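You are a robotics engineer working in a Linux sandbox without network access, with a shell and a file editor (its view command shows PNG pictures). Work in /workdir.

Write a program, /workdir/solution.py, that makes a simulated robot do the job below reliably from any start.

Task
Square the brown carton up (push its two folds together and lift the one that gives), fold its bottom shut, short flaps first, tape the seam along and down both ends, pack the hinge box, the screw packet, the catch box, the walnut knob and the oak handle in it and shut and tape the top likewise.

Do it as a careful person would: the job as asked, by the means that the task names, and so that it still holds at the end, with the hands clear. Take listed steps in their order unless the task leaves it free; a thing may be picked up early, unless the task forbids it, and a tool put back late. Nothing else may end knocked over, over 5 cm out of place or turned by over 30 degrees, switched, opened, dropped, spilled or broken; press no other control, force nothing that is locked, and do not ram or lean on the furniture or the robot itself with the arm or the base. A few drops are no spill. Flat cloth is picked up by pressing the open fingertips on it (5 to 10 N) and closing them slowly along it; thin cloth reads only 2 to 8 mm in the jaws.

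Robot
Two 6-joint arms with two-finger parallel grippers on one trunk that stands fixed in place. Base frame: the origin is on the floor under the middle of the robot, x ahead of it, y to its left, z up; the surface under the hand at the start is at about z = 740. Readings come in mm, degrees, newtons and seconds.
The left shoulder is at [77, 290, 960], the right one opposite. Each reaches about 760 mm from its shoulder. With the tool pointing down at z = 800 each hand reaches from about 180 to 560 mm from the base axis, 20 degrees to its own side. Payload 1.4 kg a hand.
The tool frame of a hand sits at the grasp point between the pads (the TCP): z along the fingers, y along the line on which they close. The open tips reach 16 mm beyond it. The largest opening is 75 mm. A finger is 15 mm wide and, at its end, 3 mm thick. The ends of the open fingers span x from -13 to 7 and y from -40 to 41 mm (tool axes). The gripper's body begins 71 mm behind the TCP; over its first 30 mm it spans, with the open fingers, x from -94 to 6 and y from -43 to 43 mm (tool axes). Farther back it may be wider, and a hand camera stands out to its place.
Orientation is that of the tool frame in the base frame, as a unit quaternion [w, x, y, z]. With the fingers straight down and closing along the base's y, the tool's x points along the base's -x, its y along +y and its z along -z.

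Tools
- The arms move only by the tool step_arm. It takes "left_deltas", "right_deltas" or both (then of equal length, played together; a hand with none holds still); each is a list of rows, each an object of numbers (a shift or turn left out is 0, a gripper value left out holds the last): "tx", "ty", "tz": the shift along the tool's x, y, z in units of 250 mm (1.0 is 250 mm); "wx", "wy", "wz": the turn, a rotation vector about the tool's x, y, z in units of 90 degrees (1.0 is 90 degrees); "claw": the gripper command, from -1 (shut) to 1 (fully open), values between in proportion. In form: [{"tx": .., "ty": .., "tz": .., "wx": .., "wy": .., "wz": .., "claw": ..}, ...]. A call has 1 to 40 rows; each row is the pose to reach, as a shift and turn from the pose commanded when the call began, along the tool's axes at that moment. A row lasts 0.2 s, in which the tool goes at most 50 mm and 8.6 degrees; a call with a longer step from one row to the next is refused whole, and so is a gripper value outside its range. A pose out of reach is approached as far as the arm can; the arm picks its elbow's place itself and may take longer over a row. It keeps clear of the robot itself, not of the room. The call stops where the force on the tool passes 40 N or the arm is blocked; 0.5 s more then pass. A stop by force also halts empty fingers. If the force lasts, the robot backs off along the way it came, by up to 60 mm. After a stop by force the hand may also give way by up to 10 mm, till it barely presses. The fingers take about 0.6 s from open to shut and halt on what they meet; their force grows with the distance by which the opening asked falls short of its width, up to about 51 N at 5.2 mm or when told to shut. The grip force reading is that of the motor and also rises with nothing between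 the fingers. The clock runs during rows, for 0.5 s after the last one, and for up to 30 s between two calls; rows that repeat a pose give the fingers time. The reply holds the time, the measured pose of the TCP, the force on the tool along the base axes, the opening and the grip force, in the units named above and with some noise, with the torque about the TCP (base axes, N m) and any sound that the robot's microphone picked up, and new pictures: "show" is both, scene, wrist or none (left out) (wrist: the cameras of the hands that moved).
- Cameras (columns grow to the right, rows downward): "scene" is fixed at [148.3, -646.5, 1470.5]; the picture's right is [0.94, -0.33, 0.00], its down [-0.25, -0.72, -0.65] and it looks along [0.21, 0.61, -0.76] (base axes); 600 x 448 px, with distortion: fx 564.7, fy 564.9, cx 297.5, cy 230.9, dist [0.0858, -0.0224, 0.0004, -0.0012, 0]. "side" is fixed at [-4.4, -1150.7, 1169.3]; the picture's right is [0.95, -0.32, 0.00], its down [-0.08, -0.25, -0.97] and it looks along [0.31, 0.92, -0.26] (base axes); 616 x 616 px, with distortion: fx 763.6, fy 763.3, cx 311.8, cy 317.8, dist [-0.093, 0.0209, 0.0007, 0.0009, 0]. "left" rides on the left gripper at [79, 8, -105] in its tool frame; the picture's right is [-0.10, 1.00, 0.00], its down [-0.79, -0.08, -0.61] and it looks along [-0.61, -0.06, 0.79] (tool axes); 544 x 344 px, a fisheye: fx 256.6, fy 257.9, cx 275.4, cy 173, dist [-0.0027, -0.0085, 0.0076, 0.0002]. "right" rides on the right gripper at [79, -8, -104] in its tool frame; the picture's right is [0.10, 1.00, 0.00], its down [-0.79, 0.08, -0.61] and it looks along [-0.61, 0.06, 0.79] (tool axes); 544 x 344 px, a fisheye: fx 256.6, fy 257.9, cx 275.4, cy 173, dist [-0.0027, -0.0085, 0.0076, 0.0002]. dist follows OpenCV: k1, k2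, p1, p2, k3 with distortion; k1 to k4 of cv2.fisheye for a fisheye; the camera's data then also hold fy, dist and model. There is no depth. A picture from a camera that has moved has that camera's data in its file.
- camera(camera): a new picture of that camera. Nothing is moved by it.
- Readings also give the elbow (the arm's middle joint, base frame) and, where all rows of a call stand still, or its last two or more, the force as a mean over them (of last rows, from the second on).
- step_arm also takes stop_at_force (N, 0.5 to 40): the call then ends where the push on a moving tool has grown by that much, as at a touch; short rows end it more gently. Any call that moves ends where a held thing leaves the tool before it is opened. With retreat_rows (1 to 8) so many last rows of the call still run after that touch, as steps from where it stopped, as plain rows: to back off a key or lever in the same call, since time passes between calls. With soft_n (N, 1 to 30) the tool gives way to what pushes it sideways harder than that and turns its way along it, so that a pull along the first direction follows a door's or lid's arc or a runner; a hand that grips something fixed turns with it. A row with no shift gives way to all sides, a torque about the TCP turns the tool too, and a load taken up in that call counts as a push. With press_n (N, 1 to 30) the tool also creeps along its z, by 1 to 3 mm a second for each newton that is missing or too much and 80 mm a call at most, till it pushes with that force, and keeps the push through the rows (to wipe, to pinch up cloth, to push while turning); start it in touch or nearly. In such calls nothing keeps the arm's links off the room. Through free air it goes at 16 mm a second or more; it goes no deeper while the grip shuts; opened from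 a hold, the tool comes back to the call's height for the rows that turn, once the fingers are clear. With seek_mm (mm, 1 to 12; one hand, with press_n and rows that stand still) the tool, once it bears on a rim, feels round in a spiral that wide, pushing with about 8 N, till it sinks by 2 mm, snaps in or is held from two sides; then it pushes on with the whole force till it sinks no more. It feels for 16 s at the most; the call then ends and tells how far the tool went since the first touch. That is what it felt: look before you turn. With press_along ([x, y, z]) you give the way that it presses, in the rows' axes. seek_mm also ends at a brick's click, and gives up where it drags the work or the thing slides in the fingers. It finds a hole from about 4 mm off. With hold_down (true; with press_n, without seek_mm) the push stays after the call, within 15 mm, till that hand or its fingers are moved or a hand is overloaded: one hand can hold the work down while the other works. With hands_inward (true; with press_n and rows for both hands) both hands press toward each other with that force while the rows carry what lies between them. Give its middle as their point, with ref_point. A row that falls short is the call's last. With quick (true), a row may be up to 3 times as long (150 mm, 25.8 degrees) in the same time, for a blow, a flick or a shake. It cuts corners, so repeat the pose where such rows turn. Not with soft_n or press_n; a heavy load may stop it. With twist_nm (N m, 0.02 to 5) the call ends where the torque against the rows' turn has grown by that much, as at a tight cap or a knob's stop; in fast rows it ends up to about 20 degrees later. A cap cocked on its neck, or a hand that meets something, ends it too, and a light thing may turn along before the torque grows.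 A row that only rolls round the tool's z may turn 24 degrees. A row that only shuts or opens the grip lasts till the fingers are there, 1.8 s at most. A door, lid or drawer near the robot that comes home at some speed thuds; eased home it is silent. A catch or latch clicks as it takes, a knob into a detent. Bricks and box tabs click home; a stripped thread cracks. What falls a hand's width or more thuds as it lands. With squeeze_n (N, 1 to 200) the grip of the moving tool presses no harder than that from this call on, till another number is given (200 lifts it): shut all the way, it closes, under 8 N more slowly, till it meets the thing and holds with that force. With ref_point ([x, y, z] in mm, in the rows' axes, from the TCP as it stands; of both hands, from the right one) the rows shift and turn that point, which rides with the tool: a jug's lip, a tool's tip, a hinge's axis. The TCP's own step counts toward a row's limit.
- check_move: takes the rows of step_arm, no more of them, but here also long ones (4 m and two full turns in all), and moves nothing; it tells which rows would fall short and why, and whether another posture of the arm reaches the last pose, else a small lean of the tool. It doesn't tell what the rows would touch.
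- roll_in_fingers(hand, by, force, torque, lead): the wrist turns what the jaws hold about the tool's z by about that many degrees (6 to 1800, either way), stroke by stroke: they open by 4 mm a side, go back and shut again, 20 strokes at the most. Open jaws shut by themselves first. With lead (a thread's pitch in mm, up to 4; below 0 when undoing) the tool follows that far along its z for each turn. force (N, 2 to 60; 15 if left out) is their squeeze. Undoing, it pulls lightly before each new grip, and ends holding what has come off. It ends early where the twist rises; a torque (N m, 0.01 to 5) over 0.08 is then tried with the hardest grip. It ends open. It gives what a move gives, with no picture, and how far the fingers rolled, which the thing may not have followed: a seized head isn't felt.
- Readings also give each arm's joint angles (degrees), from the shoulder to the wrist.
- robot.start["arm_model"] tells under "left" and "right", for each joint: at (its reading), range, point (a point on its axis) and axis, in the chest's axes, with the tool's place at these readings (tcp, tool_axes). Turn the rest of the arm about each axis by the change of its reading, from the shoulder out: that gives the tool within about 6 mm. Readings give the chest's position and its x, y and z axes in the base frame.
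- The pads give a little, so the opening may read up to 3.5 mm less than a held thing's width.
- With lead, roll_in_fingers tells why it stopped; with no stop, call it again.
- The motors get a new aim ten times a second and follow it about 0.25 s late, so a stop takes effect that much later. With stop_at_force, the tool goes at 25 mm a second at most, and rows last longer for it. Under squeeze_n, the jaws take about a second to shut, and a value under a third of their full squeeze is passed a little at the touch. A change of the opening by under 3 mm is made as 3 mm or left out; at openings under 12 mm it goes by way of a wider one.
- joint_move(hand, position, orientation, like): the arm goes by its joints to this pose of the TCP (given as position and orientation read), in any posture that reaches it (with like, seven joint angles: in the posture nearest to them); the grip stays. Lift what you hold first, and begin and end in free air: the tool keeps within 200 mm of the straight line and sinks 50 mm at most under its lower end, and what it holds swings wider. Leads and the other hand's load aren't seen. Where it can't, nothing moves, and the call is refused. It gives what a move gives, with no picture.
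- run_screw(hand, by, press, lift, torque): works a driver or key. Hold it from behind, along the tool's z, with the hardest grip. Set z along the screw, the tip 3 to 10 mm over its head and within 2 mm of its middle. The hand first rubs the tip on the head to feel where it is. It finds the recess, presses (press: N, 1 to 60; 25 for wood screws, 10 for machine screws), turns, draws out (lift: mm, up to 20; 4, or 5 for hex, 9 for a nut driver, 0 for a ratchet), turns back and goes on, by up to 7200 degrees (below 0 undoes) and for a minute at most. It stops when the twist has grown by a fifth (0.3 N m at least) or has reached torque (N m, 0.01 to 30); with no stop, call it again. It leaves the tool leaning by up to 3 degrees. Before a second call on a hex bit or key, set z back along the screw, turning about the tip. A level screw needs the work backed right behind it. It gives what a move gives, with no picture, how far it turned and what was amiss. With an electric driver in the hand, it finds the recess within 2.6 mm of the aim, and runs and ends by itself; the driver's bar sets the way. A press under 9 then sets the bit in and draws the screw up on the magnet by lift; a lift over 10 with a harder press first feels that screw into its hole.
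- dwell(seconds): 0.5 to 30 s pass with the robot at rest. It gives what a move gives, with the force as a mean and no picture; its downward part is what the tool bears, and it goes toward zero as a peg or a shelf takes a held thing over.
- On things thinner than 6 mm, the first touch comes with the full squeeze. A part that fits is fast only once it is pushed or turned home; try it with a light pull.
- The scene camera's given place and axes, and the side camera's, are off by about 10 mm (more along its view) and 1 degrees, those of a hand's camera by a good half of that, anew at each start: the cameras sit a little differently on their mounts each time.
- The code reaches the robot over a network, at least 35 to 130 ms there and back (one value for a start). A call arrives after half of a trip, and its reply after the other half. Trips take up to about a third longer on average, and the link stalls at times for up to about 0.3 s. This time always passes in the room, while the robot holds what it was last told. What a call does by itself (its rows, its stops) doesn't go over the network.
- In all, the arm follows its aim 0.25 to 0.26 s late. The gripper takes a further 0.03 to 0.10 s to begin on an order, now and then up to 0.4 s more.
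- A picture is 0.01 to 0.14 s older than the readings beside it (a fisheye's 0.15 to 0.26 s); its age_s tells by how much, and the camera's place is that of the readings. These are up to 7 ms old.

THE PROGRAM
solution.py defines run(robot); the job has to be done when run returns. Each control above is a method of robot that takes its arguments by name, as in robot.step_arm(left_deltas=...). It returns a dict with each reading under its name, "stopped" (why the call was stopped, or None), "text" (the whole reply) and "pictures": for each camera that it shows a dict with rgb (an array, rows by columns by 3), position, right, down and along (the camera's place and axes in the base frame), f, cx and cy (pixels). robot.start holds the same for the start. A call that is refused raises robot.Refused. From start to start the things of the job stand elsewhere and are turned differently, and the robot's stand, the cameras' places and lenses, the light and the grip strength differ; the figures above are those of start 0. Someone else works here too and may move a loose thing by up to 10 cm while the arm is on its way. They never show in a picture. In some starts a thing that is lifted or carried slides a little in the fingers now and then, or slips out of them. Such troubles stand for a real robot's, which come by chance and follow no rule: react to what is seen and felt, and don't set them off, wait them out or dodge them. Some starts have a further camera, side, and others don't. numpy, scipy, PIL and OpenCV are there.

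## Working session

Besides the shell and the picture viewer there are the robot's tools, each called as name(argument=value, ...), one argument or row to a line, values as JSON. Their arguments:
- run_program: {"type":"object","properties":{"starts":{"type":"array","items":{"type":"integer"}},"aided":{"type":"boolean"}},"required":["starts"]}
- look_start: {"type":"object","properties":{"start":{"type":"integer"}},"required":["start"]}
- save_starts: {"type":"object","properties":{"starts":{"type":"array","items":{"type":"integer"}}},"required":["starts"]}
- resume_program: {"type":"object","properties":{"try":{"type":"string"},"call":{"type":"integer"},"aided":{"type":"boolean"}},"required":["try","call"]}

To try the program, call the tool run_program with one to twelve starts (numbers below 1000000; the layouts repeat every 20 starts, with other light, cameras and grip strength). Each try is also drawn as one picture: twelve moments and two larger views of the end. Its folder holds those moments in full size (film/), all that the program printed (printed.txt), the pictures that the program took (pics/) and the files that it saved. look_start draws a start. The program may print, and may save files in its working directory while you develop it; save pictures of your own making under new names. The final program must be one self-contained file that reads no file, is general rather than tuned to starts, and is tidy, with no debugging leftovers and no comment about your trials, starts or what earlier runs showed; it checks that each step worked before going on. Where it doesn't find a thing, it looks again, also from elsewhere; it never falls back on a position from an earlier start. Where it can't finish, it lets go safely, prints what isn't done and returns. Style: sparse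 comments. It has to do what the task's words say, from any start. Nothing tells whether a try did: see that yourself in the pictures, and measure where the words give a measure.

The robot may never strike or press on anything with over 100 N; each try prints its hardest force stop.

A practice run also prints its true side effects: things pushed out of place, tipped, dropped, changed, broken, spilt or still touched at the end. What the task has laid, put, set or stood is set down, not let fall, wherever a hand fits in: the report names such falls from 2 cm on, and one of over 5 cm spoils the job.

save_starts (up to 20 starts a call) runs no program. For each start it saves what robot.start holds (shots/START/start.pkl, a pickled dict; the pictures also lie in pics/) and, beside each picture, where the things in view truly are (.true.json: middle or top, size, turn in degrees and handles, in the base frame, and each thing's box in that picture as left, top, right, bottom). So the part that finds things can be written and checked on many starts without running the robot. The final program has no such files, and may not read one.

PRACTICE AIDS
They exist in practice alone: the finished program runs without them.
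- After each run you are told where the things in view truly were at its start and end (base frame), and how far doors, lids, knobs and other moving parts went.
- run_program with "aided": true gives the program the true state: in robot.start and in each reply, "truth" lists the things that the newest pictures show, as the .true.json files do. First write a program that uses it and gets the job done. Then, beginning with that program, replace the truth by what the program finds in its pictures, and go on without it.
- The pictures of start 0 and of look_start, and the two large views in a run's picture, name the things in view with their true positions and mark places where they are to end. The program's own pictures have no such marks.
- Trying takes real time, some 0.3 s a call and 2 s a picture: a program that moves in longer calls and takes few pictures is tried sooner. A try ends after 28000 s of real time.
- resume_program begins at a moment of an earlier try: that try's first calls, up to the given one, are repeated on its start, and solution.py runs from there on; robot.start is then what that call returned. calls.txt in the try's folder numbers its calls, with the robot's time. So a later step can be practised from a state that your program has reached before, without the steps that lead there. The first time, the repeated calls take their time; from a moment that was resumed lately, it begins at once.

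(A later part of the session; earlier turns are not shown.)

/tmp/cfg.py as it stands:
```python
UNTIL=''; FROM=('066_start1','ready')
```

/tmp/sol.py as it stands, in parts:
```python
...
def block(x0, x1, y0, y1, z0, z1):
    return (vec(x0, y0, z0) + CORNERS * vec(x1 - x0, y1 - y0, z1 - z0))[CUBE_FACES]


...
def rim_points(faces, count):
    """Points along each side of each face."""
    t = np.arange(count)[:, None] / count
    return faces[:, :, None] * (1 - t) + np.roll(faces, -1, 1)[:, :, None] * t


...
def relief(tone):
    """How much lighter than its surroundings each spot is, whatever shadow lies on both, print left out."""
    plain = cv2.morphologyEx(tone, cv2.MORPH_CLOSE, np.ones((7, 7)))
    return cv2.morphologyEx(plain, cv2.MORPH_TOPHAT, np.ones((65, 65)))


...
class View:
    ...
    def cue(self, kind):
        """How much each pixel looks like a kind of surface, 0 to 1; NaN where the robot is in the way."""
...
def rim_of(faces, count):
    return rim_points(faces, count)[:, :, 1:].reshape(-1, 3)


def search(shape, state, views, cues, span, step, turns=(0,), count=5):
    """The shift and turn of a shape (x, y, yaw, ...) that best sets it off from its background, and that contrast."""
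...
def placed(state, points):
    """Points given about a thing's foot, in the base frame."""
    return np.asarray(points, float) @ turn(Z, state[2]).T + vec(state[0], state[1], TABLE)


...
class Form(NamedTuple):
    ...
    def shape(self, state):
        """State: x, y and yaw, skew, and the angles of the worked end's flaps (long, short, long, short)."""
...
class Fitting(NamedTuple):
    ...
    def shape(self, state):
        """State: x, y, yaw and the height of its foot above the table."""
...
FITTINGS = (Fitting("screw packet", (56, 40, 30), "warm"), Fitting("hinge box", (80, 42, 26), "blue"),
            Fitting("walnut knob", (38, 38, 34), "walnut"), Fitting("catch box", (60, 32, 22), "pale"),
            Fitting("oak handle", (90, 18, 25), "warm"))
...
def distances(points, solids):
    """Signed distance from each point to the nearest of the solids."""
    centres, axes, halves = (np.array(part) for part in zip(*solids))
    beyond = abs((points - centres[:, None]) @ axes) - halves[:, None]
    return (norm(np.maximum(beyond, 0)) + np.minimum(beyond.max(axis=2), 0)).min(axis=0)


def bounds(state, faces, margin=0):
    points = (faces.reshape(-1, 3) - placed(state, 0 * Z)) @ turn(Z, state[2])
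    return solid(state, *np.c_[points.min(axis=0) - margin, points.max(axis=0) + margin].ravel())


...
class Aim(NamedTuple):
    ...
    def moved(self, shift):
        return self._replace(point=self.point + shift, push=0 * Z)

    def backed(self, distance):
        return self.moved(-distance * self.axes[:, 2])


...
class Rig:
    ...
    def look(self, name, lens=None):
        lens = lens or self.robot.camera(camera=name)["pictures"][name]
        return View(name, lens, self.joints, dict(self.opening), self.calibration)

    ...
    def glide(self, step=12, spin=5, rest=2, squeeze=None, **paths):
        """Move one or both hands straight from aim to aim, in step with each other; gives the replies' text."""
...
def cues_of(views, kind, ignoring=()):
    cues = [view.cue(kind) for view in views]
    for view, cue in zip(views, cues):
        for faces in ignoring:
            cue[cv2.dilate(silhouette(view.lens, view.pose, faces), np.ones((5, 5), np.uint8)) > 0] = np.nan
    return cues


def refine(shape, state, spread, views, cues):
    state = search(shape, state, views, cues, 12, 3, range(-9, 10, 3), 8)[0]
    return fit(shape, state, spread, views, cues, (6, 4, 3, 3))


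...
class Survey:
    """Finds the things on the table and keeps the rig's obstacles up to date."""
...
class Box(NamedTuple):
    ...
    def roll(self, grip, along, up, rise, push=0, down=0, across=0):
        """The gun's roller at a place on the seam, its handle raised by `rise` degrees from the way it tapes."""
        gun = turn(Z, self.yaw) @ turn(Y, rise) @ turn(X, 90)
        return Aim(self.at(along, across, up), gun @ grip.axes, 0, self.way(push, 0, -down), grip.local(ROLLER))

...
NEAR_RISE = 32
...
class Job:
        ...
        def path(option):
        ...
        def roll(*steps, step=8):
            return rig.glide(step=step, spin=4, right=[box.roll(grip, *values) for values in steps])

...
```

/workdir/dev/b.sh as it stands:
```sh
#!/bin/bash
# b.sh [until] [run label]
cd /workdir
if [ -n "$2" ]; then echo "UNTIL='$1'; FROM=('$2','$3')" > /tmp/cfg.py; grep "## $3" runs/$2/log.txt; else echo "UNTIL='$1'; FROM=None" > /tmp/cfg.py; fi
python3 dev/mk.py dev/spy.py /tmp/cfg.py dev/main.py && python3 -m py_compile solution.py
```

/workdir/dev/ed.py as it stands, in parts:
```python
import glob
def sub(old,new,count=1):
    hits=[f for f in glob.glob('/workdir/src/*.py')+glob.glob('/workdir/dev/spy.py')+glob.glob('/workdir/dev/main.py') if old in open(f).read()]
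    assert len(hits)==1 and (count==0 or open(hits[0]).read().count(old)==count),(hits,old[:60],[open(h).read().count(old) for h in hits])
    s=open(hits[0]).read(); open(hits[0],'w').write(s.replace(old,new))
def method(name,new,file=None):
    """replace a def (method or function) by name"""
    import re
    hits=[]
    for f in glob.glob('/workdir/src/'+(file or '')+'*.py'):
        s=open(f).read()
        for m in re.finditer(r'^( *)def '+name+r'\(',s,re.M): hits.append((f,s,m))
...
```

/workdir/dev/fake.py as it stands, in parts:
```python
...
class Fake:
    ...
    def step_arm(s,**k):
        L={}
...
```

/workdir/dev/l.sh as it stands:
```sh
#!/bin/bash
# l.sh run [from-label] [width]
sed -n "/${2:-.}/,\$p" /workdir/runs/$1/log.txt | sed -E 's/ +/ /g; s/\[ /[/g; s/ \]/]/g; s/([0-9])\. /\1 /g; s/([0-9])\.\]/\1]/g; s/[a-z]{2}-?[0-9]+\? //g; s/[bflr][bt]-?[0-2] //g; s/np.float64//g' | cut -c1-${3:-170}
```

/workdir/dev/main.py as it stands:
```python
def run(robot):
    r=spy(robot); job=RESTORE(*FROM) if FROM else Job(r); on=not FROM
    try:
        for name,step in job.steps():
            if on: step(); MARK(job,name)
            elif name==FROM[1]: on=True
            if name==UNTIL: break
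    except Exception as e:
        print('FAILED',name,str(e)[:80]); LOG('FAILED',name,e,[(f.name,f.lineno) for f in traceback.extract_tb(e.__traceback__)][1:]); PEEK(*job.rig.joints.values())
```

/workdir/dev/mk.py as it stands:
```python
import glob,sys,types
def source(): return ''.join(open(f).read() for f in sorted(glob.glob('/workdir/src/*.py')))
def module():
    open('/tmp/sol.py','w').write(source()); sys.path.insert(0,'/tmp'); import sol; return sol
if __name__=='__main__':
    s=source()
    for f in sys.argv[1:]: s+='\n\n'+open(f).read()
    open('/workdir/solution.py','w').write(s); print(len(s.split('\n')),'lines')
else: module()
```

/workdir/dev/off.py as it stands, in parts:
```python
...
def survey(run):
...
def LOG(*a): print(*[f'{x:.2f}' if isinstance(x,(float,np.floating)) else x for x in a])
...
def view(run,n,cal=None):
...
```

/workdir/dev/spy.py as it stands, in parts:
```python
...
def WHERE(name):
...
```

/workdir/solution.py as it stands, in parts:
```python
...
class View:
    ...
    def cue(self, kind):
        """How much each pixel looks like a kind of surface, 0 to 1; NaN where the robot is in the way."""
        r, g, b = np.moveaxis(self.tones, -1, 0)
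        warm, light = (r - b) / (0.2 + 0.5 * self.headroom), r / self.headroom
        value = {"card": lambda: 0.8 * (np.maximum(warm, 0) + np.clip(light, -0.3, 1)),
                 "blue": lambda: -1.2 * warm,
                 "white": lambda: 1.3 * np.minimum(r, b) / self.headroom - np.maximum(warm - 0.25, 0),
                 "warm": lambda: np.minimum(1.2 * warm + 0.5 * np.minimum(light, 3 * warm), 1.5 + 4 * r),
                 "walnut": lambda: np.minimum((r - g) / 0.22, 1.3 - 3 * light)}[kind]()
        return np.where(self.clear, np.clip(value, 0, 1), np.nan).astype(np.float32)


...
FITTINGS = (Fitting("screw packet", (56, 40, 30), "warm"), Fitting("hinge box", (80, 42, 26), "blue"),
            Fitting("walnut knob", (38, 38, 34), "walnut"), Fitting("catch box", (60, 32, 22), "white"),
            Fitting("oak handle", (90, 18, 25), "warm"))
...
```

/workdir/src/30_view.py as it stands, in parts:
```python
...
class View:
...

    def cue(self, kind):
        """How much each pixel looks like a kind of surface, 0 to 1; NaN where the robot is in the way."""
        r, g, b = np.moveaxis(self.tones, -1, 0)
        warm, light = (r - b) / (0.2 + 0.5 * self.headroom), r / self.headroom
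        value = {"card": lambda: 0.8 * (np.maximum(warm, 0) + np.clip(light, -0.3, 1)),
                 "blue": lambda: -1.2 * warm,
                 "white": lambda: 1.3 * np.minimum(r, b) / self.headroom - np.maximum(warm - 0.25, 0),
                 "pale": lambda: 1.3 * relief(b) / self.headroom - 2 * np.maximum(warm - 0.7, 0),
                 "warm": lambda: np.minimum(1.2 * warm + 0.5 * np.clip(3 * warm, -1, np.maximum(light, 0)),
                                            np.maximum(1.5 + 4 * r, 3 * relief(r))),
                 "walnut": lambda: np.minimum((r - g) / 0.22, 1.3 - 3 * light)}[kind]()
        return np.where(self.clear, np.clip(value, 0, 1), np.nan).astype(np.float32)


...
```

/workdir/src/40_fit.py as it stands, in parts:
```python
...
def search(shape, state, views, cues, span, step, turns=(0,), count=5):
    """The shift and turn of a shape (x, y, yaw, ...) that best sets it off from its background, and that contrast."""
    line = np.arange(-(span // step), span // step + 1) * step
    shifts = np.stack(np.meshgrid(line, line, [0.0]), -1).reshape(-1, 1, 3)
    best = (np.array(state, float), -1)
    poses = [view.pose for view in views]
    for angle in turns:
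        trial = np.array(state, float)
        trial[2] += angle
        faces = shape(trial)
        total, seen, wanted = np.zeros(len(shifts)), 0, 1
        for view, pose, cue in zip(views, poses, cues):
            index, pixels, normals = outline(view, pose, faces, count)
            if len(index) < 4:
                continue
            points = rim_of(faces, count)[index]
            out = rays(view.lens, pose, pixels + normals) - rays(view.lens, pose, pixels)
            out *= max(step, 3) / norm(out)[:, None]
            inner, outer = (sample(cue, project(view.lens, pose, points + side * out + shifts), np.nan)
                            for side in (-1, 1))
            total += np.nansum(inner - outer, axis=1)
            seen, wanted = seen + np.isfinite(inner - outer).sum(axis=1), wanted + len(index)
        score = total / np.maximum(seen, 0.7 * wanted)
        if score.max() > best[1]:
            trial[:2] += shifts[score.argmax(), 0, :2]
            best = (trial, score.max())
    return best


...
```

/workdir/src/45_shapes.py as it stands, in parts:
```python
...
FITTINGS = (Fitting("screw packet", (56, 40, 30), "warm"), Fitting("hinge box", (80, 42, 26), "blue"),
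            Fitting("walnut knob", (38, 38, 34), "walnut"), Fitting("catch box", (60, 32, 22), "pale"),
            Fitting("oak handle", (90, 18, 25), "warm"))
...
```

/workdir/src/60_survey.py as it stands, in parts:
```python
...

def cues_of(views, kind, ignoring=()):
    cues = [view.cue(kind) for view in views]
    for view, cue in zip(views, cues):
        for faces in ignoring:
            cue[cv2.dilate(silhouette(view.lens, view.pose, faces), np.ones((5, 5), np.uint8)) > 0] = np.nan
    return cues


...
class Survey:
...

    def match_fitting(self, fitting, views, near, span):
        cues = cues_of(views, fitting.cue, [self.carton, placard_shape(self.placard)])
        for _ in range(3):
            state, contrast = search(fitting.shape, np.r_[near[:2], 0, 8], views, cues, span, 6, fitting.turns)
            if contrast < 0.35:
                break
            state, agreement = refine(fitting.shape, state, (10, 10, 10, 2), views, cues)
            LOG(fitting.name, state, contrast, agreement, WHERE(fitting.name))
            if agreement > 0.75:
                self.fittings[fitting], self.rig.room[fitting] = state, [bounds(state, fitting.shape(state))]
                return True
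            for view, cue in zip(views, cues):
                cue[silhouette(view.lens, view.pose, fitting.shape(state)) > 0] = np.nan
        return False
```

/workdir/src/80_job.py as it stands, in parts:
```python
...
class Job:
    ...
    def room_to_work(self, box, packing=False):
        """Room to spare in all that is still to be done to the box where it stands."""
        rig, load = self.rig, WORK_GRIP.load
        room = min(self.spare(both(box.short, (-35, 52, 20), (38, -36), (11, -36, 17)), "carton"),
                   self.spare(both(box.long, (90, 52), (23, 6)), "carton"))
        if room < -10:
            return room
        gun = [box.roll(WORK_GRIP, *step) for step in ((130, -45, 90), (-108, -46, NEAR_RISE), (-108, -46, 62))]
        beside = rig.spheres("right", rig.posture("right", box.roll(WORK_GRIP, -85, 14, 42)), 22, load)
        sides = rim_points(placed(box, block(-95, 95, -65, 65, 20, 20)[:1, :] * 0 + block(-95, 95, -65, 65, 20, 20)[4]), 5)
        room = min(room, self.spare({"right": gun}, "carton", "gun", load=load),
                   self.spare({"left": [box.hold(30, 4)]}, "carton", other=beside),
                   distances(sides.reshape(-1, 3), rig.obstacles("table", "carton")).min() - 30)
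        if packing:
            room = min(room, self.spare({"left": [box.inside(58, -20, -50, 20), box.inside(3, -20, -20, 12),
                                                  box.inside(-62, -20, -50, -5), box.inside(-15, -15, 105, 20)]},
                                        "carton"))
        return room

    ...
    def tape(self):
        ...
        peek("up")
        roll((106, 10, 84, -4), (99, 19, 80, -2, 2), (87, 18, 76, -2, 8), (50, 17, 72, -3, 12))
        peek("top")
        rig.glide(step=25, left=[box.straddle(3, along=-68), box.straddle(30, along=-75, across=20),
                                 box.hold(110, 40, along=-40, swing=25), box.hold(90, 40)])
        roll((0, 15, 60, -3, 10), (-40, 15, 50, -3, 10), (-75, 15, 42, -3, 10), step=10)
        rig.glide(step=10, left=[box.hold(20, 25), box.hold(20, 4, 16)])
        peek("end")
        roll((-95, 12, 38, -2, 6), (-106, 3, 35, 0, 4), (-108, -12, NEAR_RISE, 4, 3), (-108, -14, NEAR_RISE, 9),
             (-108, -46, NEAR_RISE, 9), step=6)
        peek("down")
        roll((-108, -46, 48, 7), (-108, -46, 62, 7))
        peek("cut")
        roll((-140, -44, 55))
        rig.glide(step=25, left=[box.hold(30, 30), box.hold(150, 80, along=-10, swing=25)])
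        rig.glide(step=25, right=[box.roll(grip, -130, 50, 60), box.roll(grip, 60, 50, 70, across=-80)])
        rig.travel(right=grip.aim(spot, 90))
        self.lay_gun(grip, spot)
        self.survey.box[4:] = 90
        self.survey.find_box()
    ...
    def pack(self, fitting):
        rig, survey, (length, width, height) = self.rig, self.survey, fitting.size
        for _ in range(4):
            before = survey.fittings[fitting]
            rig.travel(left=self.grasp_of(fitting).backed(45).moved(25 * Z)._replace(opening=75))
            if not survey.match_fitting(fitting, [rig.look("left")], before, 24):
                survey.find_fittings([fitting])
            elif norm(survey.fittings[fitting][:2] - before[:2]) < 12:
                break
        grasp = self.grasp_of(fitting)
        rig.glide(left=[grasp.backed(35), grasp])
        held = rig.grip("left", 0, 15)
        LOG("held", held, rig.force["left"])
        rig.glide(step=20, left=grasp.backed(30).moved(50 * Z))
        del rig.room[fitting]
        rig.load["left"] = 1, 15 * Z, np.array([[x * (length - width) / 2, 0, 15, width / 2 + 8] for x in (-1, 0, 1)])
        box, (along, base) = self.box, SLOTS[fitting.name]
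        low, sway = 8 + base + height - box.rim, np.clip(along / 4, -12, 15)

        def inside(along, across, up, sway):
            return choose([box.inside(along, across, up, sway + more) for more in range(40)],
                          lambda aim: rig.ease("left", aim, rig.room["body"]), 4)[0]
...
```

View /workdir/v/m.png

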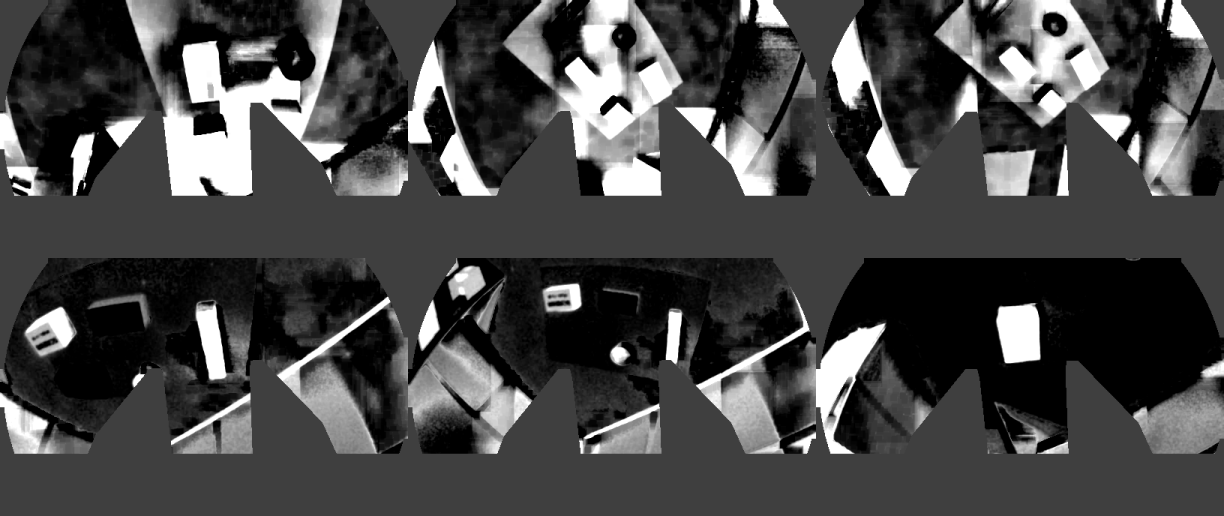

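```bash
cd /workdir && cat > /tmp/e.py <<'E'
import sys; sys.path.insert(0,'/workdir/dev')
from ed import *
sub('''                 "pale": lambda: 1.3 * relief(b) / self.headroom - 2 * np.maximum(warm - 0.7, 0),
                 "warm": lambda: np.minimum(1.2 * warm + 0.5 * np.clip(3 * warm, -1, np.maximum(light, 0)),
                                            np.maximum(1.5 + 4 * r, 3 * relief(r))),
''','''                 "warm": lambda: np.minimum(1.2 * warm + 0.5 * np.minimum(light, 3 * warm), 1.5 + 4 * r),
''')
method('relief','')
sub('(60, 32, 22), "pale")','(60, 32, 22), "white")')
sub('def cue(self, kind):','def cue(self, kind, lowest=0):')
sub('looks like a kind of surface, 0 to 1;','looks like a kind of surface, up to 1;')
sub('np.clip(value, 0, 1), np.nan)','np.clip(value, lowest, 1), np.nan)')
sub('total += np.nansum(inner - outer, axis=1)','total += np.nansum(np.clip(inner - outer, -1, 1), axis=1)')
sub('''def cues_of(views, kind, ignoring=()):
    cues = [view.cue(kind) for view in views]''','''def cues_of(views, kind, ignoring=()):
    cues = [view.cue(kind) for view in views]''')
sub('''    def match_fitting(self''','''    def confirm_fitting(self, fitting):
        """From just above it, where it lies in the hand's shadow."""
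        views = [self.rig.look("left")]
        cues = [cv2.morphologyEx(views[0].cue(fitting.cue, -4 * (fitting.cue == "white")), cv2.MORPH_CLOSE, np.ones((5, 5)))]
        state, contrast = search(fitting.shape, self.fittings[fitting], views, cues, 18, 3, range(-12, 13, 4))
        state, agreement = refine(fitting.shape, state, (10, 10, 10, 2), views, cues)
        LOG("close", state, contrast, agreement, WHERE(fitting.name))
        if contrast > 0.45 and agreement > 0.55:
            self.note(fitting, state)
            return True
        return False

    def note(self, fitting, state):
        self.fittings[fitting], self.rig.room[fitting] = state, [bounds(state, fitting.shape(state))]

    def match_fitting(self''')
sub('''                self.fittings[fitting], self.rig.room[fitting] = state, [bounds(state, fitting.shape(state))]
                return True
            for view''','''                self.note(fitting, state)
                return True
            for view''')
sub('if not survey.match_fitting(fitting, [rig.look("left")], before, 24):','if not survey.confirm_fitting(fitting):')
sub('rig.glide(step=20, left=grasp.backed(30).moved(50 * Z))','rig.glide(step=20, left=grasp._replace(opening=0).backed(30).moved(50 * Z))')
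sub('''(-108, -14, NEAR_RISE, 9),
             (-108, -46, NEAR_RISE, 9), step=6)''','''(-108, -14, NEAR_RISE, 7, 2),
             (-108, -46, NEAR_RISE, 7, 2), step=6)''')
sub('roll((-108, -46, 48, 7), (-108, -46, 62, 7))','roll((-108, -46, 48, 6, 2), (-108, -46, 62, 6, 2))')
sub('''        sides = rim_points(placed(box, block(-95, 95, -65, 65, 20, 20)[:1, :] * 0 + block(-95, 95, -65, 65, 20, 20)[4]), 5)
''','''        sides = rim_of(placed(box, block(-95, 95, -65, 65, 20, 20)), 5)
''')
sub('distances(sides.reshape(-1, 3), ','distances(sides, ')
E
python3 /tmp/e.py; cat > /tmp/a.py <<'E'
import sys; sys.path.insert(0,'dev')
from off import *
class R: room={}
for n,k in ((243,3),(247,3),(271,4),(275,4),(209,0),(220,1),(231,2)):
    v=view('067_start1',n); f=FITTINGS[k]; t=v.T[f.name]; st=np.r_[t['centre'][:2],t['yaw'],8]
    s=Survey.__new__(Survey); s.rig=R(); R.look=lambda *a:v
    for d in (5,45): s.fittings={f:st+(d,-d,5,0)}; print(st,s.confirm_fitting(f))
E
python3 /tmp/a.py | paste - - | cut -c1-150; dev/b.sh "oak handle" 067_start1 upend
```

```text
close [475.4 184.7 -47.    5.6] 1.00 1.00 	[477. 187. -47.   8.] True
close [488.9 166.8 -52.3   7.9] 0.26 0.41 	[477. 187. -47.   8.] False
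close [476.  187.1 -46.7   5.5] 1.00 1.00 	[477. 187. -47.   8.] True
close [489.4 171.7 -48.8   7.8] 0.26 0.48 	[477. 187. -47.   8.] False
close [ 439.6  291.3 -130.1    3.7] 0.66 0.88 	[ 441.  288. -129.    8.] True
close [ 481.2  223.7 -138.3    8.2] 0.10 0.36 	[ 441.  288. -129.    8.] False
close [ 439.6  290.3 -129.4    3.3] 0.77 0.95 	[ 441.  288. -129.    8.] True
close [ 488.9  246.7 -142.4    8. ] 0.08 0.11 	[ 441.  288. -129.    8.] False
close [546.6 111.3 -39.8   6.1] 1.00 0.99 	[549. 113. -40.   8.] True
close [551.7 106.9 -40.3   7.6] 0.36 0.46 	[549. 113. -40.   8.] False
close [608.6 183.5 -51.5   7.4] 0.73 1.00 	[612. 183. -51.   8.] True
close [619.6 169.2 -52.    8.4] 0.22 0.29 	[612. 183. -51.   8.] False
close [ 530.9  263.  -114.9    4.5] 0.84 0.94 	[ 535.  262. -135.    8.] True
close [ 547.7  251.7 -112.6    7.9] 0.01 0.12 	[ 535.  262. -135.    8.] False
207 ## upend 619
1625 lines
```

```bash
cd /workdir && wc -l runs/067_start1/calls.txt; head -2 runs/067_start1/calls.txt
```

```text
369 runs/067_start1/calls.txt
1 4.7 s step_arm
2 4.8 s camera
```

```bash
cd /workdir && dev/b.sh
```

```text
1625 lines
```

run_program(
  starts=[2,3,4,10],
  aided=true,
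)

```text
start 2: the program ran to its end; ended at 197 s after 91 calls; force stops 0; side effects: none; picture: runs/068_start2/film.png
truly, at the start (base frame, mm): brown carton middle [403.0, -121.0, 742.0], turned -77.0 degrees; hinge box middle [443.0, 331.0, 761.0], turned 74.0 degrees; brown carton inside top [362.0, -131.0, 808.0], turned -77.0 degrees; screw packet middle [536.0, 320.0, 763.0], turned 85.0 degrees; catch box middle [516.0, 219.0, 759.0], turned 78.0 degrees; walnut knob middle [421.0, 223.0, 765.0], turned -10.0 degrees; oak handle middle [454.0, 131.0, 760.0], turned -4.0 degrees; brown carton left bottom flap middle [320.0, -109.0, 748.0], turned to 0.0 degrees (shut 90.0, open 0.0); brown carton front bottom flap middle [323.0, -139.0, 742.0], turned to 0.0 degrees (shut 90.0, open 0.0); brown carton left wall middle [396.0, -92.0, 748.0], turned to 2.0 degrees (shut 90.0, open 0.0); brown carton left top flap middle [471.0, -74.0, 748.0], turned to 0.0 degrees (shut 90.0, open 0.0); brown carton back bottom flap middle [353.0, -266.0, 750.0], turned to 0.0 degrees (shut 90.0, open 0.0); brown carton front top flap middle [482.0, -103.0, 742.0], turned to 0.0 degrees (shut 90.0, open 0.0); brown carton back wall middle [432.0, -248.0, 750.0], turned to 178.0 degrees (shut 90.0, open 0.0); brown carton right bottom flap middle [363.0, -294.0, 744.0], turned to -0.0 degrees (shut 90.0, open 0.0); brown carton right wall middle [439.0, -277.0, 744.0], turned to 2.0 degrees (shut 90.0, open 0.0)
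truly, at the end (base frame, mm): brown carton middle [370.0, -29.0, 742.0], turned -81.0 degrees; hinge box middle [443.0, 331.0, 761.0], turned 74.0 degrees; brown carton inside top [329.0, -36.0, 808.0], turned -81.0 degrees; screw packet middle [536.0, 320.0, 763.0], turned 85.0 degrees; catch box middle [516.0, 219.0, 759.0], turned 78.0 degrees; walnut knob middle [421.0, 223.0, 765.0], turned -10.0 degrees; oak handle middle [454.0, 131.0, 760.0], turned -4.0 degrees; brown carton back bottom flap middle [309.0, -163.0, 789.0], turned to 0.0 degrees (shut 90.0, open 0.0); brown carton back wall middle [390.0, -150.0, 789.0], turned to 160.5 degrees (shut 90.0, open 0.0); brown carton right bottom flap middle [319.0, -196.0, 764.0], turned to -0.1 degrees (shut 90.0, open 0.0); brown carton right wall middle [395.0, -184.0, 764.0], turned to 19.5 degrees (shut 90.0, open 0.0); brown carton back top flap middle [470.0, -137.0, 789.0], turned to 0.0 degrees (shut 90.0, open 0.0); brown carton left bottom flap middle [288.0, -8.0, 767.0], turned to 0.0 degrees (shut 90.0, open 0.0); brown carton left wall middle [365.0, 5.0, 767.0], turned to 19.5 degrees (shut 90.0, open 0.0); brown carton front bottom flap middle [290.0, -42.0, 742.0], turned to 0.2 degrees (shut 90.0, open 0.0); brown carton right top flap middle [472.0, -172.0, 764.0], turned to -0.1 degrees (shut 90.0, open 0.0)
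truly, parts that move: brown carton left bottom flap turns from 90 (shut) to 0 (open) degrees: 0 at the start, 0 to 0 on the way, 0 at the end; brown carton front bottom flap turns from 90 (shut) to 0 (open) degrees: 0 at the start, 0 to 0.2 on the way, 0.2 at the end; brown carton left wall turns from 90 (shut) to 0 (open) degrees: 2 at the start, 2 to 32.3 on the way, 19.5 at the end; brown carton left top flap turns from 90 (shut) to 0 (open) degrees: 0 at the start, 0 to 0.7 on the way, 0.7 at the end; brown carton back bottom flap turns from 90 (shut) to 0 (open) degrees: 0 at the start, 0 to 0 on the way, 0 at the end; brown carton front top flap turns from 90 (shut) to 0 (open) degrees: 0 at the start, 0 to 0.2 on the way, 0.1 at the end; brown carton back wall turns from 90 (shut) to 0 (open) degrees: 178 at the start, 147.7 to 178 on the way, 160.5 at the end; brown carton right bottom flap turns from 90 (shut) to 0 (open) degrees: -0 at the start, -0.1 to -0 on the way, -0.1 at the end
FAILED square the carton does not rest as it should

start 3: the program ran to its end; ended at 384 s after 154 calls; force stops 0; side effects: fit gun is still touched; picture: runs/068_start3/film.png
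truly, at the start (base frame, mm): brown carton middle [397.0, -117.0, 742.0], turned -92.0 degrees; hinge box middle [420.0, 314.0, 761.0], turned 48.0 degrees; brown carton inside top [354.0, -115.0, 808.0], turned -92.0 degrees; screw packet middle [499.0, 263.0, 763.0], turned 59.0 degrees; catch box middle [436.0, 181.0, 759.0], turned 52.0 degrees; walnut knob middle [353.0, 226.0, 765.0], turned -36.0 degrees; oak handle middle [342.0, 129.0, 760.0], turned -30.0 degrees; fittings board middle [404.0, 214.0, 744.0], turned -36.0 degrees; brown carton left bottom flap middle [320.0, -84.0, 748.0], turned to 0.0 degrees (shut 90.0, open 0.0); brown carton front bottom flap middle [315.0, -114.0, 742.0], turned to 0.0 degrees (shut 90.0, open 0.0); brown carton left wall middle [397.0, -87.0, 748.0], turned to 2.0 degrees (shut 90.0, open 0.0); brown carton back bottom flap middle [311.0, -244.0, 750.0], turned to 0.0 degrees (shut 90.0, open 0.0); brown carton right bottom flap middle [314.0, -274.0, 744.0], turned to -0.0 degrees (shut 90.0, open 0.0); brown carton back wall middle [393.0, -246.0, 750.0], turned to 178.0 degrees (shut 90.0, open 0.0); brown carton left top flap middle [475.0, -89.0, 748.0], turned to 0.0 degrees (shut 90.0, open 0.0); brown carton right wall middle [392.0, -277.0, 744.0], turned to 2.0 degrees (shut 90.0, open 0.0)
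truly, at the end (base frame, mm): brown carton middle [425.0, -123.0, 854.0], turned -48.0 degrees; hinge box middle [420.0, 314.0, 761.0], turned 48.0 degrees; brown carton inside top [475.0, -79.0, 896.0], turned -48.0 degrees; screw packet middle [498.0, 263.0, 763.0], turned 59.0 degrees; catch box middle [436.0, 181.0, 759.0], turned 52.0 degrees; walnut knob middle [353.0, 226.0, 765.0], turned -36.0 degrees; oak handle middle [342.0, 130.0, 760.0], turned -30.0 degrees; brown carton back bottom flap middle [505.0, -62.0, 902.0], turned to 90.6 degrees (shut 90.0, open 0.0); brown carton back wall middle [529.0, -40.0, 854.0], turned to 93.0 degrees (shut 90.0, open 0.0); blue tape gun middle [387.0, 22.0, 1053.0], turned -45.0 degrees; brown carton right bottom flap middle [521.0, -128.0, 893.0], turned to 99.1 degrees (shut 90.0, open 0.0); brown carton left bottom flap middle [433.0, -34.0, 893.0], turned to 99.8 degrees (shut 90.0, open 0.0); brown carton front bottom flap middle [450.0, -101.0, 902.0], turned to 90.7 degrees (shut 90.0, open 0.0); brown carton right wall middle [542.0, -154.0, 854.0], turned to 87.0 degrees (shut 90.0, open 0.0); brown carton back top flap middle [529.0, -40.0, 773.0], turned to 1.0 degrees (shut 90.0, open 0.0); brown carton left wall middle [413.0, -9.0, 854.0], turned to 87.0 degrees (shut 90.0, open 0.0)
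truly, parts that move: brown carton left bottom flap turns from 90 (shut) to 0 (open) degrees: 0 at the start, 0 to 166 on the way, 99.8 at the end; brown carton front bottom flap turns from 90 (shut) to 0 (open) degrees: 0 at the start, -0.4 to 90.7 on the way, 90.7 at the end; brown carton left wall turns from 90 (shut) to 0 (open) degrees: 2 at the start, 2 to 135 on the way, 87 at the end; brown carton back bottom flap turns from 90 (shut) to 0 (open) degrees: 0 at the start, -27.3 to 90.6 on the way, 90.6 at the end; brown carton right bottom flap turns from 90 (shut) to 0 (open) degrees: -0 at the start, -0 to 166.8 on the way, 99.1 at the end; brown carton back wall turns from 90 (shut) to 0 (open) degrees: 178 at the start, 45 to 178 on the way, 93 at the end; brown carton left top flap turns from 90 (shut) to 0 (open) degrees: 0 at the start, -1.3 to 0 on the way, -1.2 at the end; brown carton right wall turns from 90 (shut) to 0 (open) degrees: 2 at the start, 2 to 135 on the way, 87 at the end
FAILED tape a move ended early: out of reach

start 4: the program ran to its end; ended at 121 s after 55 calls; force stops 0; side effects: fit carton is still touched; fit carton left is still touched; picture: runs/068_start4/film.png
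truly, at the start (base frame, mm): brown carton middle [357.0, -202.0, 742.0], turned -98.0 degrees; hinge box middle [494.0, 306.0, 761.0], turned 52.0 degrees; brown carton inside top [315.0, -196.0, 808.0], turned -98.0 degrees; screw packet middle [576.0, 261.0, 763.0], turned 63.0 degrees; catch box middle [520.0, 175.0, 759.0], turned 56.0 degrees; walnut knob middle [434.0, 214.0, 765.0], turned -32.0 degrees; oak handle middle [430.0, 116.0, 760.0], turned -26.0 degrees; brown carton left bottom flap middle [284.0, -162.0, 748.0], turned to 0.0 degrees (shut 90.0, open 0.0); brown carton left wall middle [361.0, -172.0, 748.0], turned to 2.0 degrees (shut 90.0, open 0.0); brown carton front bottom flap middle [276.0, -191.0, 742.0], turned to 0.0 degrees (shut 90.0, open 0.0); brown carton left top flap middle [438.0, -183.0, 748.0], turned to 0.0 degrees (shut 90.0, open 0.0); brown carton front top flap middle [438.0, -213.0, 742.0], turned to 0.0 degrees (shut 90.0, open 0.0); brown carton back bottom flap middle [259.0, -320.0, 750.0], turned to 0.0 degrees (shut 90.0, open 0.0); brown carton back wall middle [339.0, -331.0, 750.0], turned to 178.0 degrees (shut 90.0, open 0.0); brown carton right bottom flap middle [258.0, -350.0, 744.0], turned to -0.0 degrees (shut 90.0, open 0.0); brown carton right wall middle [335.0, -361.0, 744.0], turned to 2.0 degrees (shut 90.0, open 0.0)
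truly, at the end (base frame, mm): hinge box middle [494.0, 306.0, 761.0], turned 52.0 degrees; brown carton inside top [313.0, -216.0, 808.0], turned -98.0 degrees; screw packet middle [576.0, 261.0, 763.0], turned 63.0 degrees; catch box middle [520.0, 175.0, 759.0], turned 56.0 degrees; walnut knob middle [434.0, 214.0, 765.0], turned -32.0 degrees; oak handle middle [430.0, 116.0, 760.0], turned -26.0 degrees; brown carton right wall middle [332.0, -381.0, 744.0], turned to 2.0 degrees (shut 90.0, open 0.0); brown carton left wall middle [359.0, -192.0, 748.0], turned to 2.0 degrees (shut 90.0, open 0.0); brown carton back wall middle [336.0, -351.0, 750.0], turned to 178.0 degrees (shut 90.0, open 0.0); brown carton right bottom flap middle [255.0, -369.0, 744.0], turned to -0.0 degrees (shut 90.0, open 0.0); blue tape gun middle [340.0, -502.0, 769.0], turned -18.0 degrees; brown carton left top flap middle [435.0, -203.0, 748.0], turned to 0.0 degrees (shut 90.0, open 0.0); brown carton back bottom flap middle [255.0, -339.0, 750.0], turned to 0.0 degrees (shut 90.0, open 0.0); brown carton left bottom flap middle [282.0, -181.0, 748.0], turned to 0.0 degrees (shut 90.0, open 0.0); brown carton back top flap middle [416.0, -362.0, 750.0], turned to 0.0 degrees (shut 90.0, open 0.0); brown carton front top flap middle [435.0, -234.0, 742.0], turned to 0.0 degrees (shut 90.0, open 0.0)
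truly, parts that move: brown carton left bottom flap turns from 90 (shut) to 0 (open) degrees: 0 at the start, 0 to 0 on the way, 0 at the end; brown carton left wall turns from 90 (shut) to 0 (open) degrees: 2 at the start, 2 to 2 on the way, 2 at the end; brown carton front bottom flap turns from 90 (shut) to 0 (open) degrees: 0 at the start, 0 to 0 on the way, 0 at the end; brown carton left top flap turns from 90 (shut) to 0 (open) degrees: 0 at the start, 0 to 0 on the way, 0 at the end; brown carton front top flap turns from 90 (shut) to 0 (open) degrees: 0 at the start, 0 to 0 on the way, 0 at the end; brown carton back bottom flap turns from 90 (shut) to 0 (open) degrees: 0 at the start, 0 to 0 on the way, 0 at the end; brown carton back wall turns from 90 (shut) to 0 (open) degrees: 178 at the start, 178 to 178 on the way, 178 at the end; brown carton right bottom flap turns from 90 (shut) to 0 (open) degrees: -0 at the start, -0 to -0 on the way, -0 at the end
FAILED square a move ended early: out of reach

start 10: the program ran to its end; ended at 133 s after 65 calls; force stops 0; side effects: fit carton right is still touched; fit carton back is still touched; fit carton left is still touched; fit carton left top is still touched; picture: runs/068_start10/film.png
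truly, at the start (base frame, mm): brown carton middle [390.0, -185.0, 742.0], turned -111.0 degrees; hinge box middle [609.0, 149.0, 761.0], turned -39.0 degrees; brown carton inside top [350.0, -169.0, 808.0], turned -111.0 degrees; screw packet middle [562.0, 67.0, 763.0], turned -28.0 degrees; catch box middle [476.0, 125.0, 759.0], turned -35.0 degrees; walnut knob middle [517.0, 210.0, 765.0], turned -123.0 degrees; oak handle middle [420.0, 216.0, 760.0], turned -117.0 degrees; brown carton left bottom flap middle [329.0, -128.0, 748.0], turned to 0.0 degrees (shut 90.0, open 0.0); brown carton front bottom flap middle [314.0, -155.0, 742.0], turned to 0.0 degrees (shut 90.0, open 0.0); brown carton back bottom flap middle [266.0, -276.0, 750.0], turned to 0.0 degrees (shut 90.0, open 0.0); brown carton left wall middle [401.0, -157.0, 748.0], turned to 2.0 degrees (shut 90.0, open 0.0); brown carton back wall middle [342.0, -306.0, 750.0], turned to 178.0 degrees (shut 90.0, open 0.0); brown carton right bottom flap middle [259.0, -305.0, 744.0], turned to -0.0 degrees (shut 90.0, open 0.0); fittings board middle [508.0, 159.0, 744.0], turned -123.0 degrees; brown carton right wall middle [331.0, -334.0, 744.0], turned to 2.0 degrees (shut 90.0, open 0.0); brown carton left top flap middle [473.0, -185.0, 748.0], turned to 0.0 degrees (shut 90.0, open 0.0)
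truly, at the end (base frame, mm): brown carton middle [388.0, -190.0, 744.0], turned -112.0 degrees; hinge box middle [609.0, 149.0, 761.0], turned -39.0 degrees; brown carton inside top [348.0, -176.0, 811.0], turned -112.0 degrees; screw packet middle [562.0, 67.0, 763.0], turned -28.0 degrees; catch box middle [476.0, 125.0, 759.0], turned -35.0 degrees; walnut knob middle [517.0, 210.0, 765.0], turned -123.0 degrees; oak handle middle [420.0, 216.0, 760.0], turned -117.0 degrees; brown carton left wall middle [433.0, -78.0, 809.0], turned to 112.7 degrees (shut 90.0, open 0.0); brown carton right wall middle [361.0, -258.0, 805.0], turned to 112.7 degrees (shut 90.0, open 0.0); brown carton left bottom flap middle [361.0, -50.0, 809.0], turned to 0.0 degrees (shut 90.0, open 0.0); brown carton left top flap middle [504.0, -109.0, 810.0], turned to 3.8 degrees (shut 90.0, open 0.0); brown carton right bottom flap middle [289.0, -229.0, 805.0], turned to -0.0 degrees (shut 90.0, open 0.0); brown carton right top flap middle [433.0, -287.0, 805.0], turned to -0.0 degrees (shut 90.0, open 0.0); brown carton back wall middle [406.0, -146.0, 869.0], turned to 67.3 degrees (shut 90.0, open 0.0); brown carton front bottom flap middle [313.0, -160.0, 744.0], turned to 0.0 degrees (shut 90.0, open 0.0); brown carton front top flap middle [464.0, -220.0, 744.0], turned to 0.0 degrees (shut 90.0, open 0.0)
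truly, parts that move: brown carton left bottom flap turns from 90 (shut) to 0 (open) degrees: 0 at the start, 0 to 0 on the way, 0 at the end; brown carton front bottom flap turns from 90 (shut) to 0 (open) degrees: 0 at the start, 0 to 0 on the way, 0 at the end; brown carton back bottom flap turns from 90 (shut) to 0 (open) degrees: 0 at the start, 0 to 0 on the way, 0 at the end; brown carton left wall turns from 90 (shut) to 0 (open) degrees: 2 at the start, 2 to 112.7 on the way, 112.7 at the end; brown carton back wall turns from 90 (shut) to 0 (open) degrees: 178 at the start, 67.3 to 178 on the way, 67.3 at the end; brown carton right bottom flap turns from 90 (shut) to 0 (open) degrees: -0 at the start, -0 to -0 on the way, -0 at the end; brown carton right wall turns from 90 (shut) to 0 (open) degrees: 2 at the start, 2 to 112.7 on the way, 112.7 at the end; brown carton left top flap turns from 90 (shut) to 0 (open) degrees: 0 at the start, 0 to 3.8 on the way, 3.8 at the end
FAILED square a pose is out of the left arm's reach
```

```bash
cd /workdir; for s in 2 4 10; do echo "== $s"; grep -c . runs/068_start$s/log.txt; dev/l.sh 068_start$s "look round" 330 | grep -v "push 1[08]"; done
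```

```text
== 2
32
47 ## look round 119
52 flat [400 -123.2 -77] 0.94 | C[403, -121, 742] y-77 t0 lw2 rw2 
52 swing left 0 13.63
52 swing right 12 10.74
56 floor -0.84 1.30 [-2.7 6.8 8.5] [-2 0.8 5.7]
63 push 24 [-94.5 0.9 -1.6] [224.4 1 7.8] [-4.3 24.5 9.1] [5.5 -24.6 0.3] | C[406, -119, 744] y-78 t1 lw2 rw2 
65 push 28 [-94 1.7 -1.4] [223.8 -0 10.3] [-5.2 28.5 9.2] [6.8 -28.8 0.5] | C[406, -119, 745] y-78 t2 lw2 rw2 
67 push 28 [-94 1.7 -1.4] [224 0.1 14.1] [-4.9 27 8.7] [5.9 -27.6 -0.5] | C[406, -119, 746] y-78 t3 lw2 rw2 
69 thirty [-95.1 0.3 -1.6] [217.8 2.3 58.3] [-3.1 14.6 7.5] [4 -14.8 1.8] | C[406, -117, 759] y-77 t11 lw2 rw2 
71 cradle [1.8 -1.3 -0.2] | C[400, -100, 803] y-78 t39 lw32 rw32 
75 over [-0.4 -0.4 1] | C[373, -17, 798] y-78 t37 lw32 rw32 
81 box [505.4 -97.9 -79.4 -0.1 4.7 4.5 -5.5 -3.7] 0.21 | [380 -89.5] -81.0 | C[370, -29, 742] y-81 t0 lw20 rw20 
90 box [380.9 -115.1 -78.6 -0.9 8.8 7.4 22.2 3.5] 0.23 | [380 -89.5] -81.0 | C[370, -29, 742] y-81 t0 lw20 rw20 
90 FAILED square the carton does not rest as it should [('square', 1244), ('find_box', 967)]
91 [-52.2 -2.9 98.2 48.3 1.2 87.7] [31.4 8.2 85.1 76.1 -8 27] | C[370, -29, 742] y-81 t0 lw20 rw20 
== 4
17
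42 ## look round 98
47 flat [356.7 -210 -98.3] 0.86 | C[357, -202, 742] y-98 t0? lw2 rw2 
47 swing left 0 13.63
47 swing right 36 -11.63
52 floor 4.43 22.83 [-0.1 2.6 5.6] [0.3 2.4 4.1]
54 > right hand out of reach, approached as far as the arm can: row 5 (row 5: the arm would meet the robot's body; short by 6.0 mm and 2.0 degrees)
54 FAILED square a move ended early: out of reach [('square', 1228), ('lift_fold', 1267), ('glide', 655), ('play', 684)]
55 [-40.7 61.3 76.6 16 -34.3 -39.3] [-50.7 33 130.4 14.5 56 -23.9] | C[357, -202, 742] y-98 t0? lw2 
== 10
22
42 ## look round 91
47 flat [385.5 -182.6 -111.9] 0.92 | C[390, -185, 742] y-111 t0 lw2 rw2 
47 swing left 0 13.63
47 swing right 0 0.23
51 floor -1.22 3.15 [-2 1.9 4] [0.5 -0.7 4.4]
58 push 24 [-94.3 -2.5 -4.3] [224.1 -5.1 10.2] [11.5 23.4 9] [-8.4 -23.8 1] | C[391, -182, 742] y-112 t0 lw5 rw5 
60 push 28 [-93.9 -1 -4.8] [223.2 -6.5 14.2] [7 29.3 8.4] [-11.3 -27.1 1.8] | C[391, -182, 742] y-112 t0 lw7 rw7 
62 thirty [-94.1 1.3 -3.1] [206.5 -4.1 68.9] [2.1 12.9 5.1] [-4.4 -9.8 4] | C[390, -184, 742] y-112 t0 lw32 rw32 
64 cradle [-1.5 -1.5 4.2] | C[388, -190, 744] y-112 t2 lt4 lw113 rw113 
64 FAILED square a pose is out of the left arm's reach [('square', 1238), ('glide', 644), ('order', 633)]
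65 [-33.7 80.7 35.3 53.1 -42.2 -17.9] [-12.8 13.6 123.2 34.2 36.1 14.1] | C[388, -190, 744] y-112 t2 lt4 lw113 rw113 
```

```bash
cd /workdir && dev/l.sh 068_start3 "thirty" 400
```

```text
64 thirty [-95.4 -1.8 -3.8] [207.7 1.8 71.2] [-0.1 13.8 7.2] [0.2 -12.1 3.9] | C[397, -117, 742] y-92 t0? lw33 rw33 
66 cradle [0.4 -3.8 14.4] | C[397, -117, 742] y-92 t0? lw110 rw110 
70 over [-1.3 -3.3 19.5] | C[407, -102, 742] y-94 t1 lw135 rw135 
76 box [389.2 -87.2 -88.2 -15.6 -2.1 -0.2 -9.1 -6] 0.73 | [390.5 -85.5] -89.1 | C[390, -69, 742] y-89 t0 lw75 rw75 
76 ## square 222
76 workplace Box(x=430, y=-180, yaw=-48, rim=162) 28.48
76 pinch (55, 50, -20) 25.59
81 pinched 3.40 [-2 -1.9 2] | C[393, -66, 742] y-91 t0 bb-27 lw68 rw68 
83 hang [-1.4 2.6 -0.5] | C[377, -149, 847] y-49 t71 bb-12 lw66 rw66 
85 down [3 -1.7 5.9] | C[380, -147, 848] y-49 t77 bb-8 lw57 rw57 
92 box [473.4 -87.1 -48.4 -14.5 -0.5 -3.7 -16.8 3.5] 0.83 | [480 -82] -49.2 | C[420, -112, 854] y-49 t90 bb-8 lw75 rw75 
92 ## stand 287
94 gun [406.8 -494.2 -2.9] 0.87 0.94 | [406, -487, 769] -2 t0
94 ready [0 -25 25] 18.31
94 shift [406.8 -519.2 22.1] 23.41
96 gun [408.2 -493.9 -2.8] 0.98 0.87 | [406, -487, 769] -2 t0
98 gun held 21.80 [0.5 0.5 2.8]
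101 gun laid [-1.7 1.3 -2]
103 ## ready 325
108 ready [-0.1 0.6 0.4] [-3.3 0.3 -0.6] | C[420, -112, 854] y-49 t90 bb-8 lw75 rw75 
110 in [1.2 -1.4 2.6] [-3.1 1 2.3] | C[426, -123, 854] y-50 t90 lb154 rb138 lw87 rw87 
113 pliers [2.3 -2.5 -3] [0.9 1 1.4] 17.90 17.30 | C[426, -118, 869] y-47 t90 lb166 rb167 lw89 rw89 
121 box [474.7 -83.3 -48.5 -1.7 2.6 99.5 -13.6 85] 0.91 | [479.5 -79.5] -48.3 | C[428, -122, 854] y-48 t90 bb-8 lb100 rb99 lw88 rw88 
121 ## shorts 388
127 pressed [-4.2 18.7 4.7] [-1.1 -23.4 6.1] [1.3 -0.6 14.3] [0.3 -0.5 13.7] | C[427, -122, 854] y-48 t90 bb91 fb91 lb100 rb99 bt3 lw87 rw87 
133 box [473.4 -84.1 -48 -2.2 50.9 99.3 50.1 82.3] 0.85 | [478 -81.5] -48.6 | C[426, -123, 854] y-48 t90 bb53 fb53 lb100 rb99 lw87 rw87 
133 ## longs 435
136 gun [407.5 -519 20.8] 0.71 0.80 | [407, -514, 769] 22 t0
138 gun held 21.80 [-0.1 -0.2 0.1]
145 over [-62.3 -2.4 3.4] [-1 1.3 19.3] [130 -1.1 -42.9] [-0.6 -0.3 -4.1] | C[426, -123, 854] y-48 t90 bb91 fb91 lb100 rb99 lw87 
146 > heard: rip
147 press [-62.3 -2.4 3.6] [-1 -0.4 19.6] [110.9 -0.3 -45.8] [5.5 -5.6 -4.2] | C[425, -122, 855] y-48 t90 bb91 fb91 lb100 rb99 lw87 
148 > heard: rip
149 up [-62.4 -2.4 3.7] [-1.6 1.3 20.9] [103.4 -2.4 -7.5] [2.4 -4.1 -5.3] | C[421, -118, 859] y-48 t90 bb91 fb91 lb100 rb99 lw87 
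150 > heard: rip, rip, rip
151 top [-63.2 -2.5 2.8] [-0.8 -0.1 20] [33.6 3.2 14.9] [1.4 -1.1 8.5] | C[426, -123, 854] y-48 t90 bb91 fb91 lb100 rb99 lw87 
153 > right hand out of reach, approached as far as the arm can: row 23 (row 23: the arm would meet the other arm; short by 3.0 mm and 0.0 degrees) ; the left forearm leant on something, up to 5 N ; heard: rip, rip, rip, rip
153 FAILED tape a move ended early: out of reach [('tape', 1459), ('roll', 1435), ('glide', 655), ('play', 684)]
154 [-24.1 64.7 28.7 53.3 -51.8 49.7] [66.3 1.3 118.4 -20.5 -36 -36.9] | C[425, -123, 854] y-48 t90 bb91 fb91 lb100 rb99 lw87 rw87 
```

```bash
cd /workdir && for s in 2 3 10; do grep "push 1[08]" runs/068_start$s/log.txt | sed -E 's/ +/ /g' | cut -c1-140; done; python3 dev/pc.py 068_start3 150 120 430 400 1.1 4 66 70 76 81 83 85 92 108
cat > solution.py <<'E'
def run(robot):
    def go(k,d,n):
        r=robot.step_arm(right_deltas=[{k:d*(i+1)/n} for i in range(n)]+[{k:d}]*3)
        print(r['right_position'],[l[:200] for l in r['text'].split('\n') if 'short' in l or 'command' in l])
    go('tx',-1.6,12); go('tx',0.4,4); go('ty',0,1)
E
```

```text
59 push 10 [-97.3 -2.2 -1.4] [223. -0.5 2.9] [-1.6 11.2 6.2] [-1.8 -7.1 1.5] | C[404, -117, 742] y-78 t0 bb0 fb0 lb0 rb-0 bt0? ft0? lt0 rt-0
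61 push 18 [-94.7 -0.7 -1.4] [225. 1.4 5.2] [-6.1 19.8 8.6] [ 3.2 -18.1 -0.3] | C[406, -119, 743] y-78 t1 bb0 fb0 lb0 rb-0 bt0? ft0? lt0 rt-
54 push 10 [-97.7 -0.8 -4.1] [226.4 0. 4.1] [ 0.2 12.1 7.1] [ -0.1 -11.5 -2.3] | C[397, -117, 742] y-92 t0? bb0 fb0 lb0 rb-0 bt0? ft0 lt0 rt
56 push 18 [-96.3 -1.5 -4.1] [226.4 -1.1 3.8] [ 1.2 19.9 6.8] [ -0.9 -19. 0.3] | C[397, -117, 742] y-92 t0? bb0 fb0 lb0 rb-0 bt0? ft0 lt0 rt
54 push 10 [-97.8 0.4 -4.3] [223.8 -2.2 4.5] [ 6.5 10.1 6.5] [-3.8 -9.8 0.8] | C[392, -181, 742] y-112 t0 bb0 fb0? lb0 rb-0 bt0? ft0 lt0 rt-
56 push 18 [-95. -0. -4.2] [224.7 -2.5 6.3] [ 8.6 17.7 7.9] [ -8.7 -17.9 0.3] | C[392, -182, 742] y-112 t0 bb0 fb0? lb0 rb-0 bt0? ft0 lt0 rt
```

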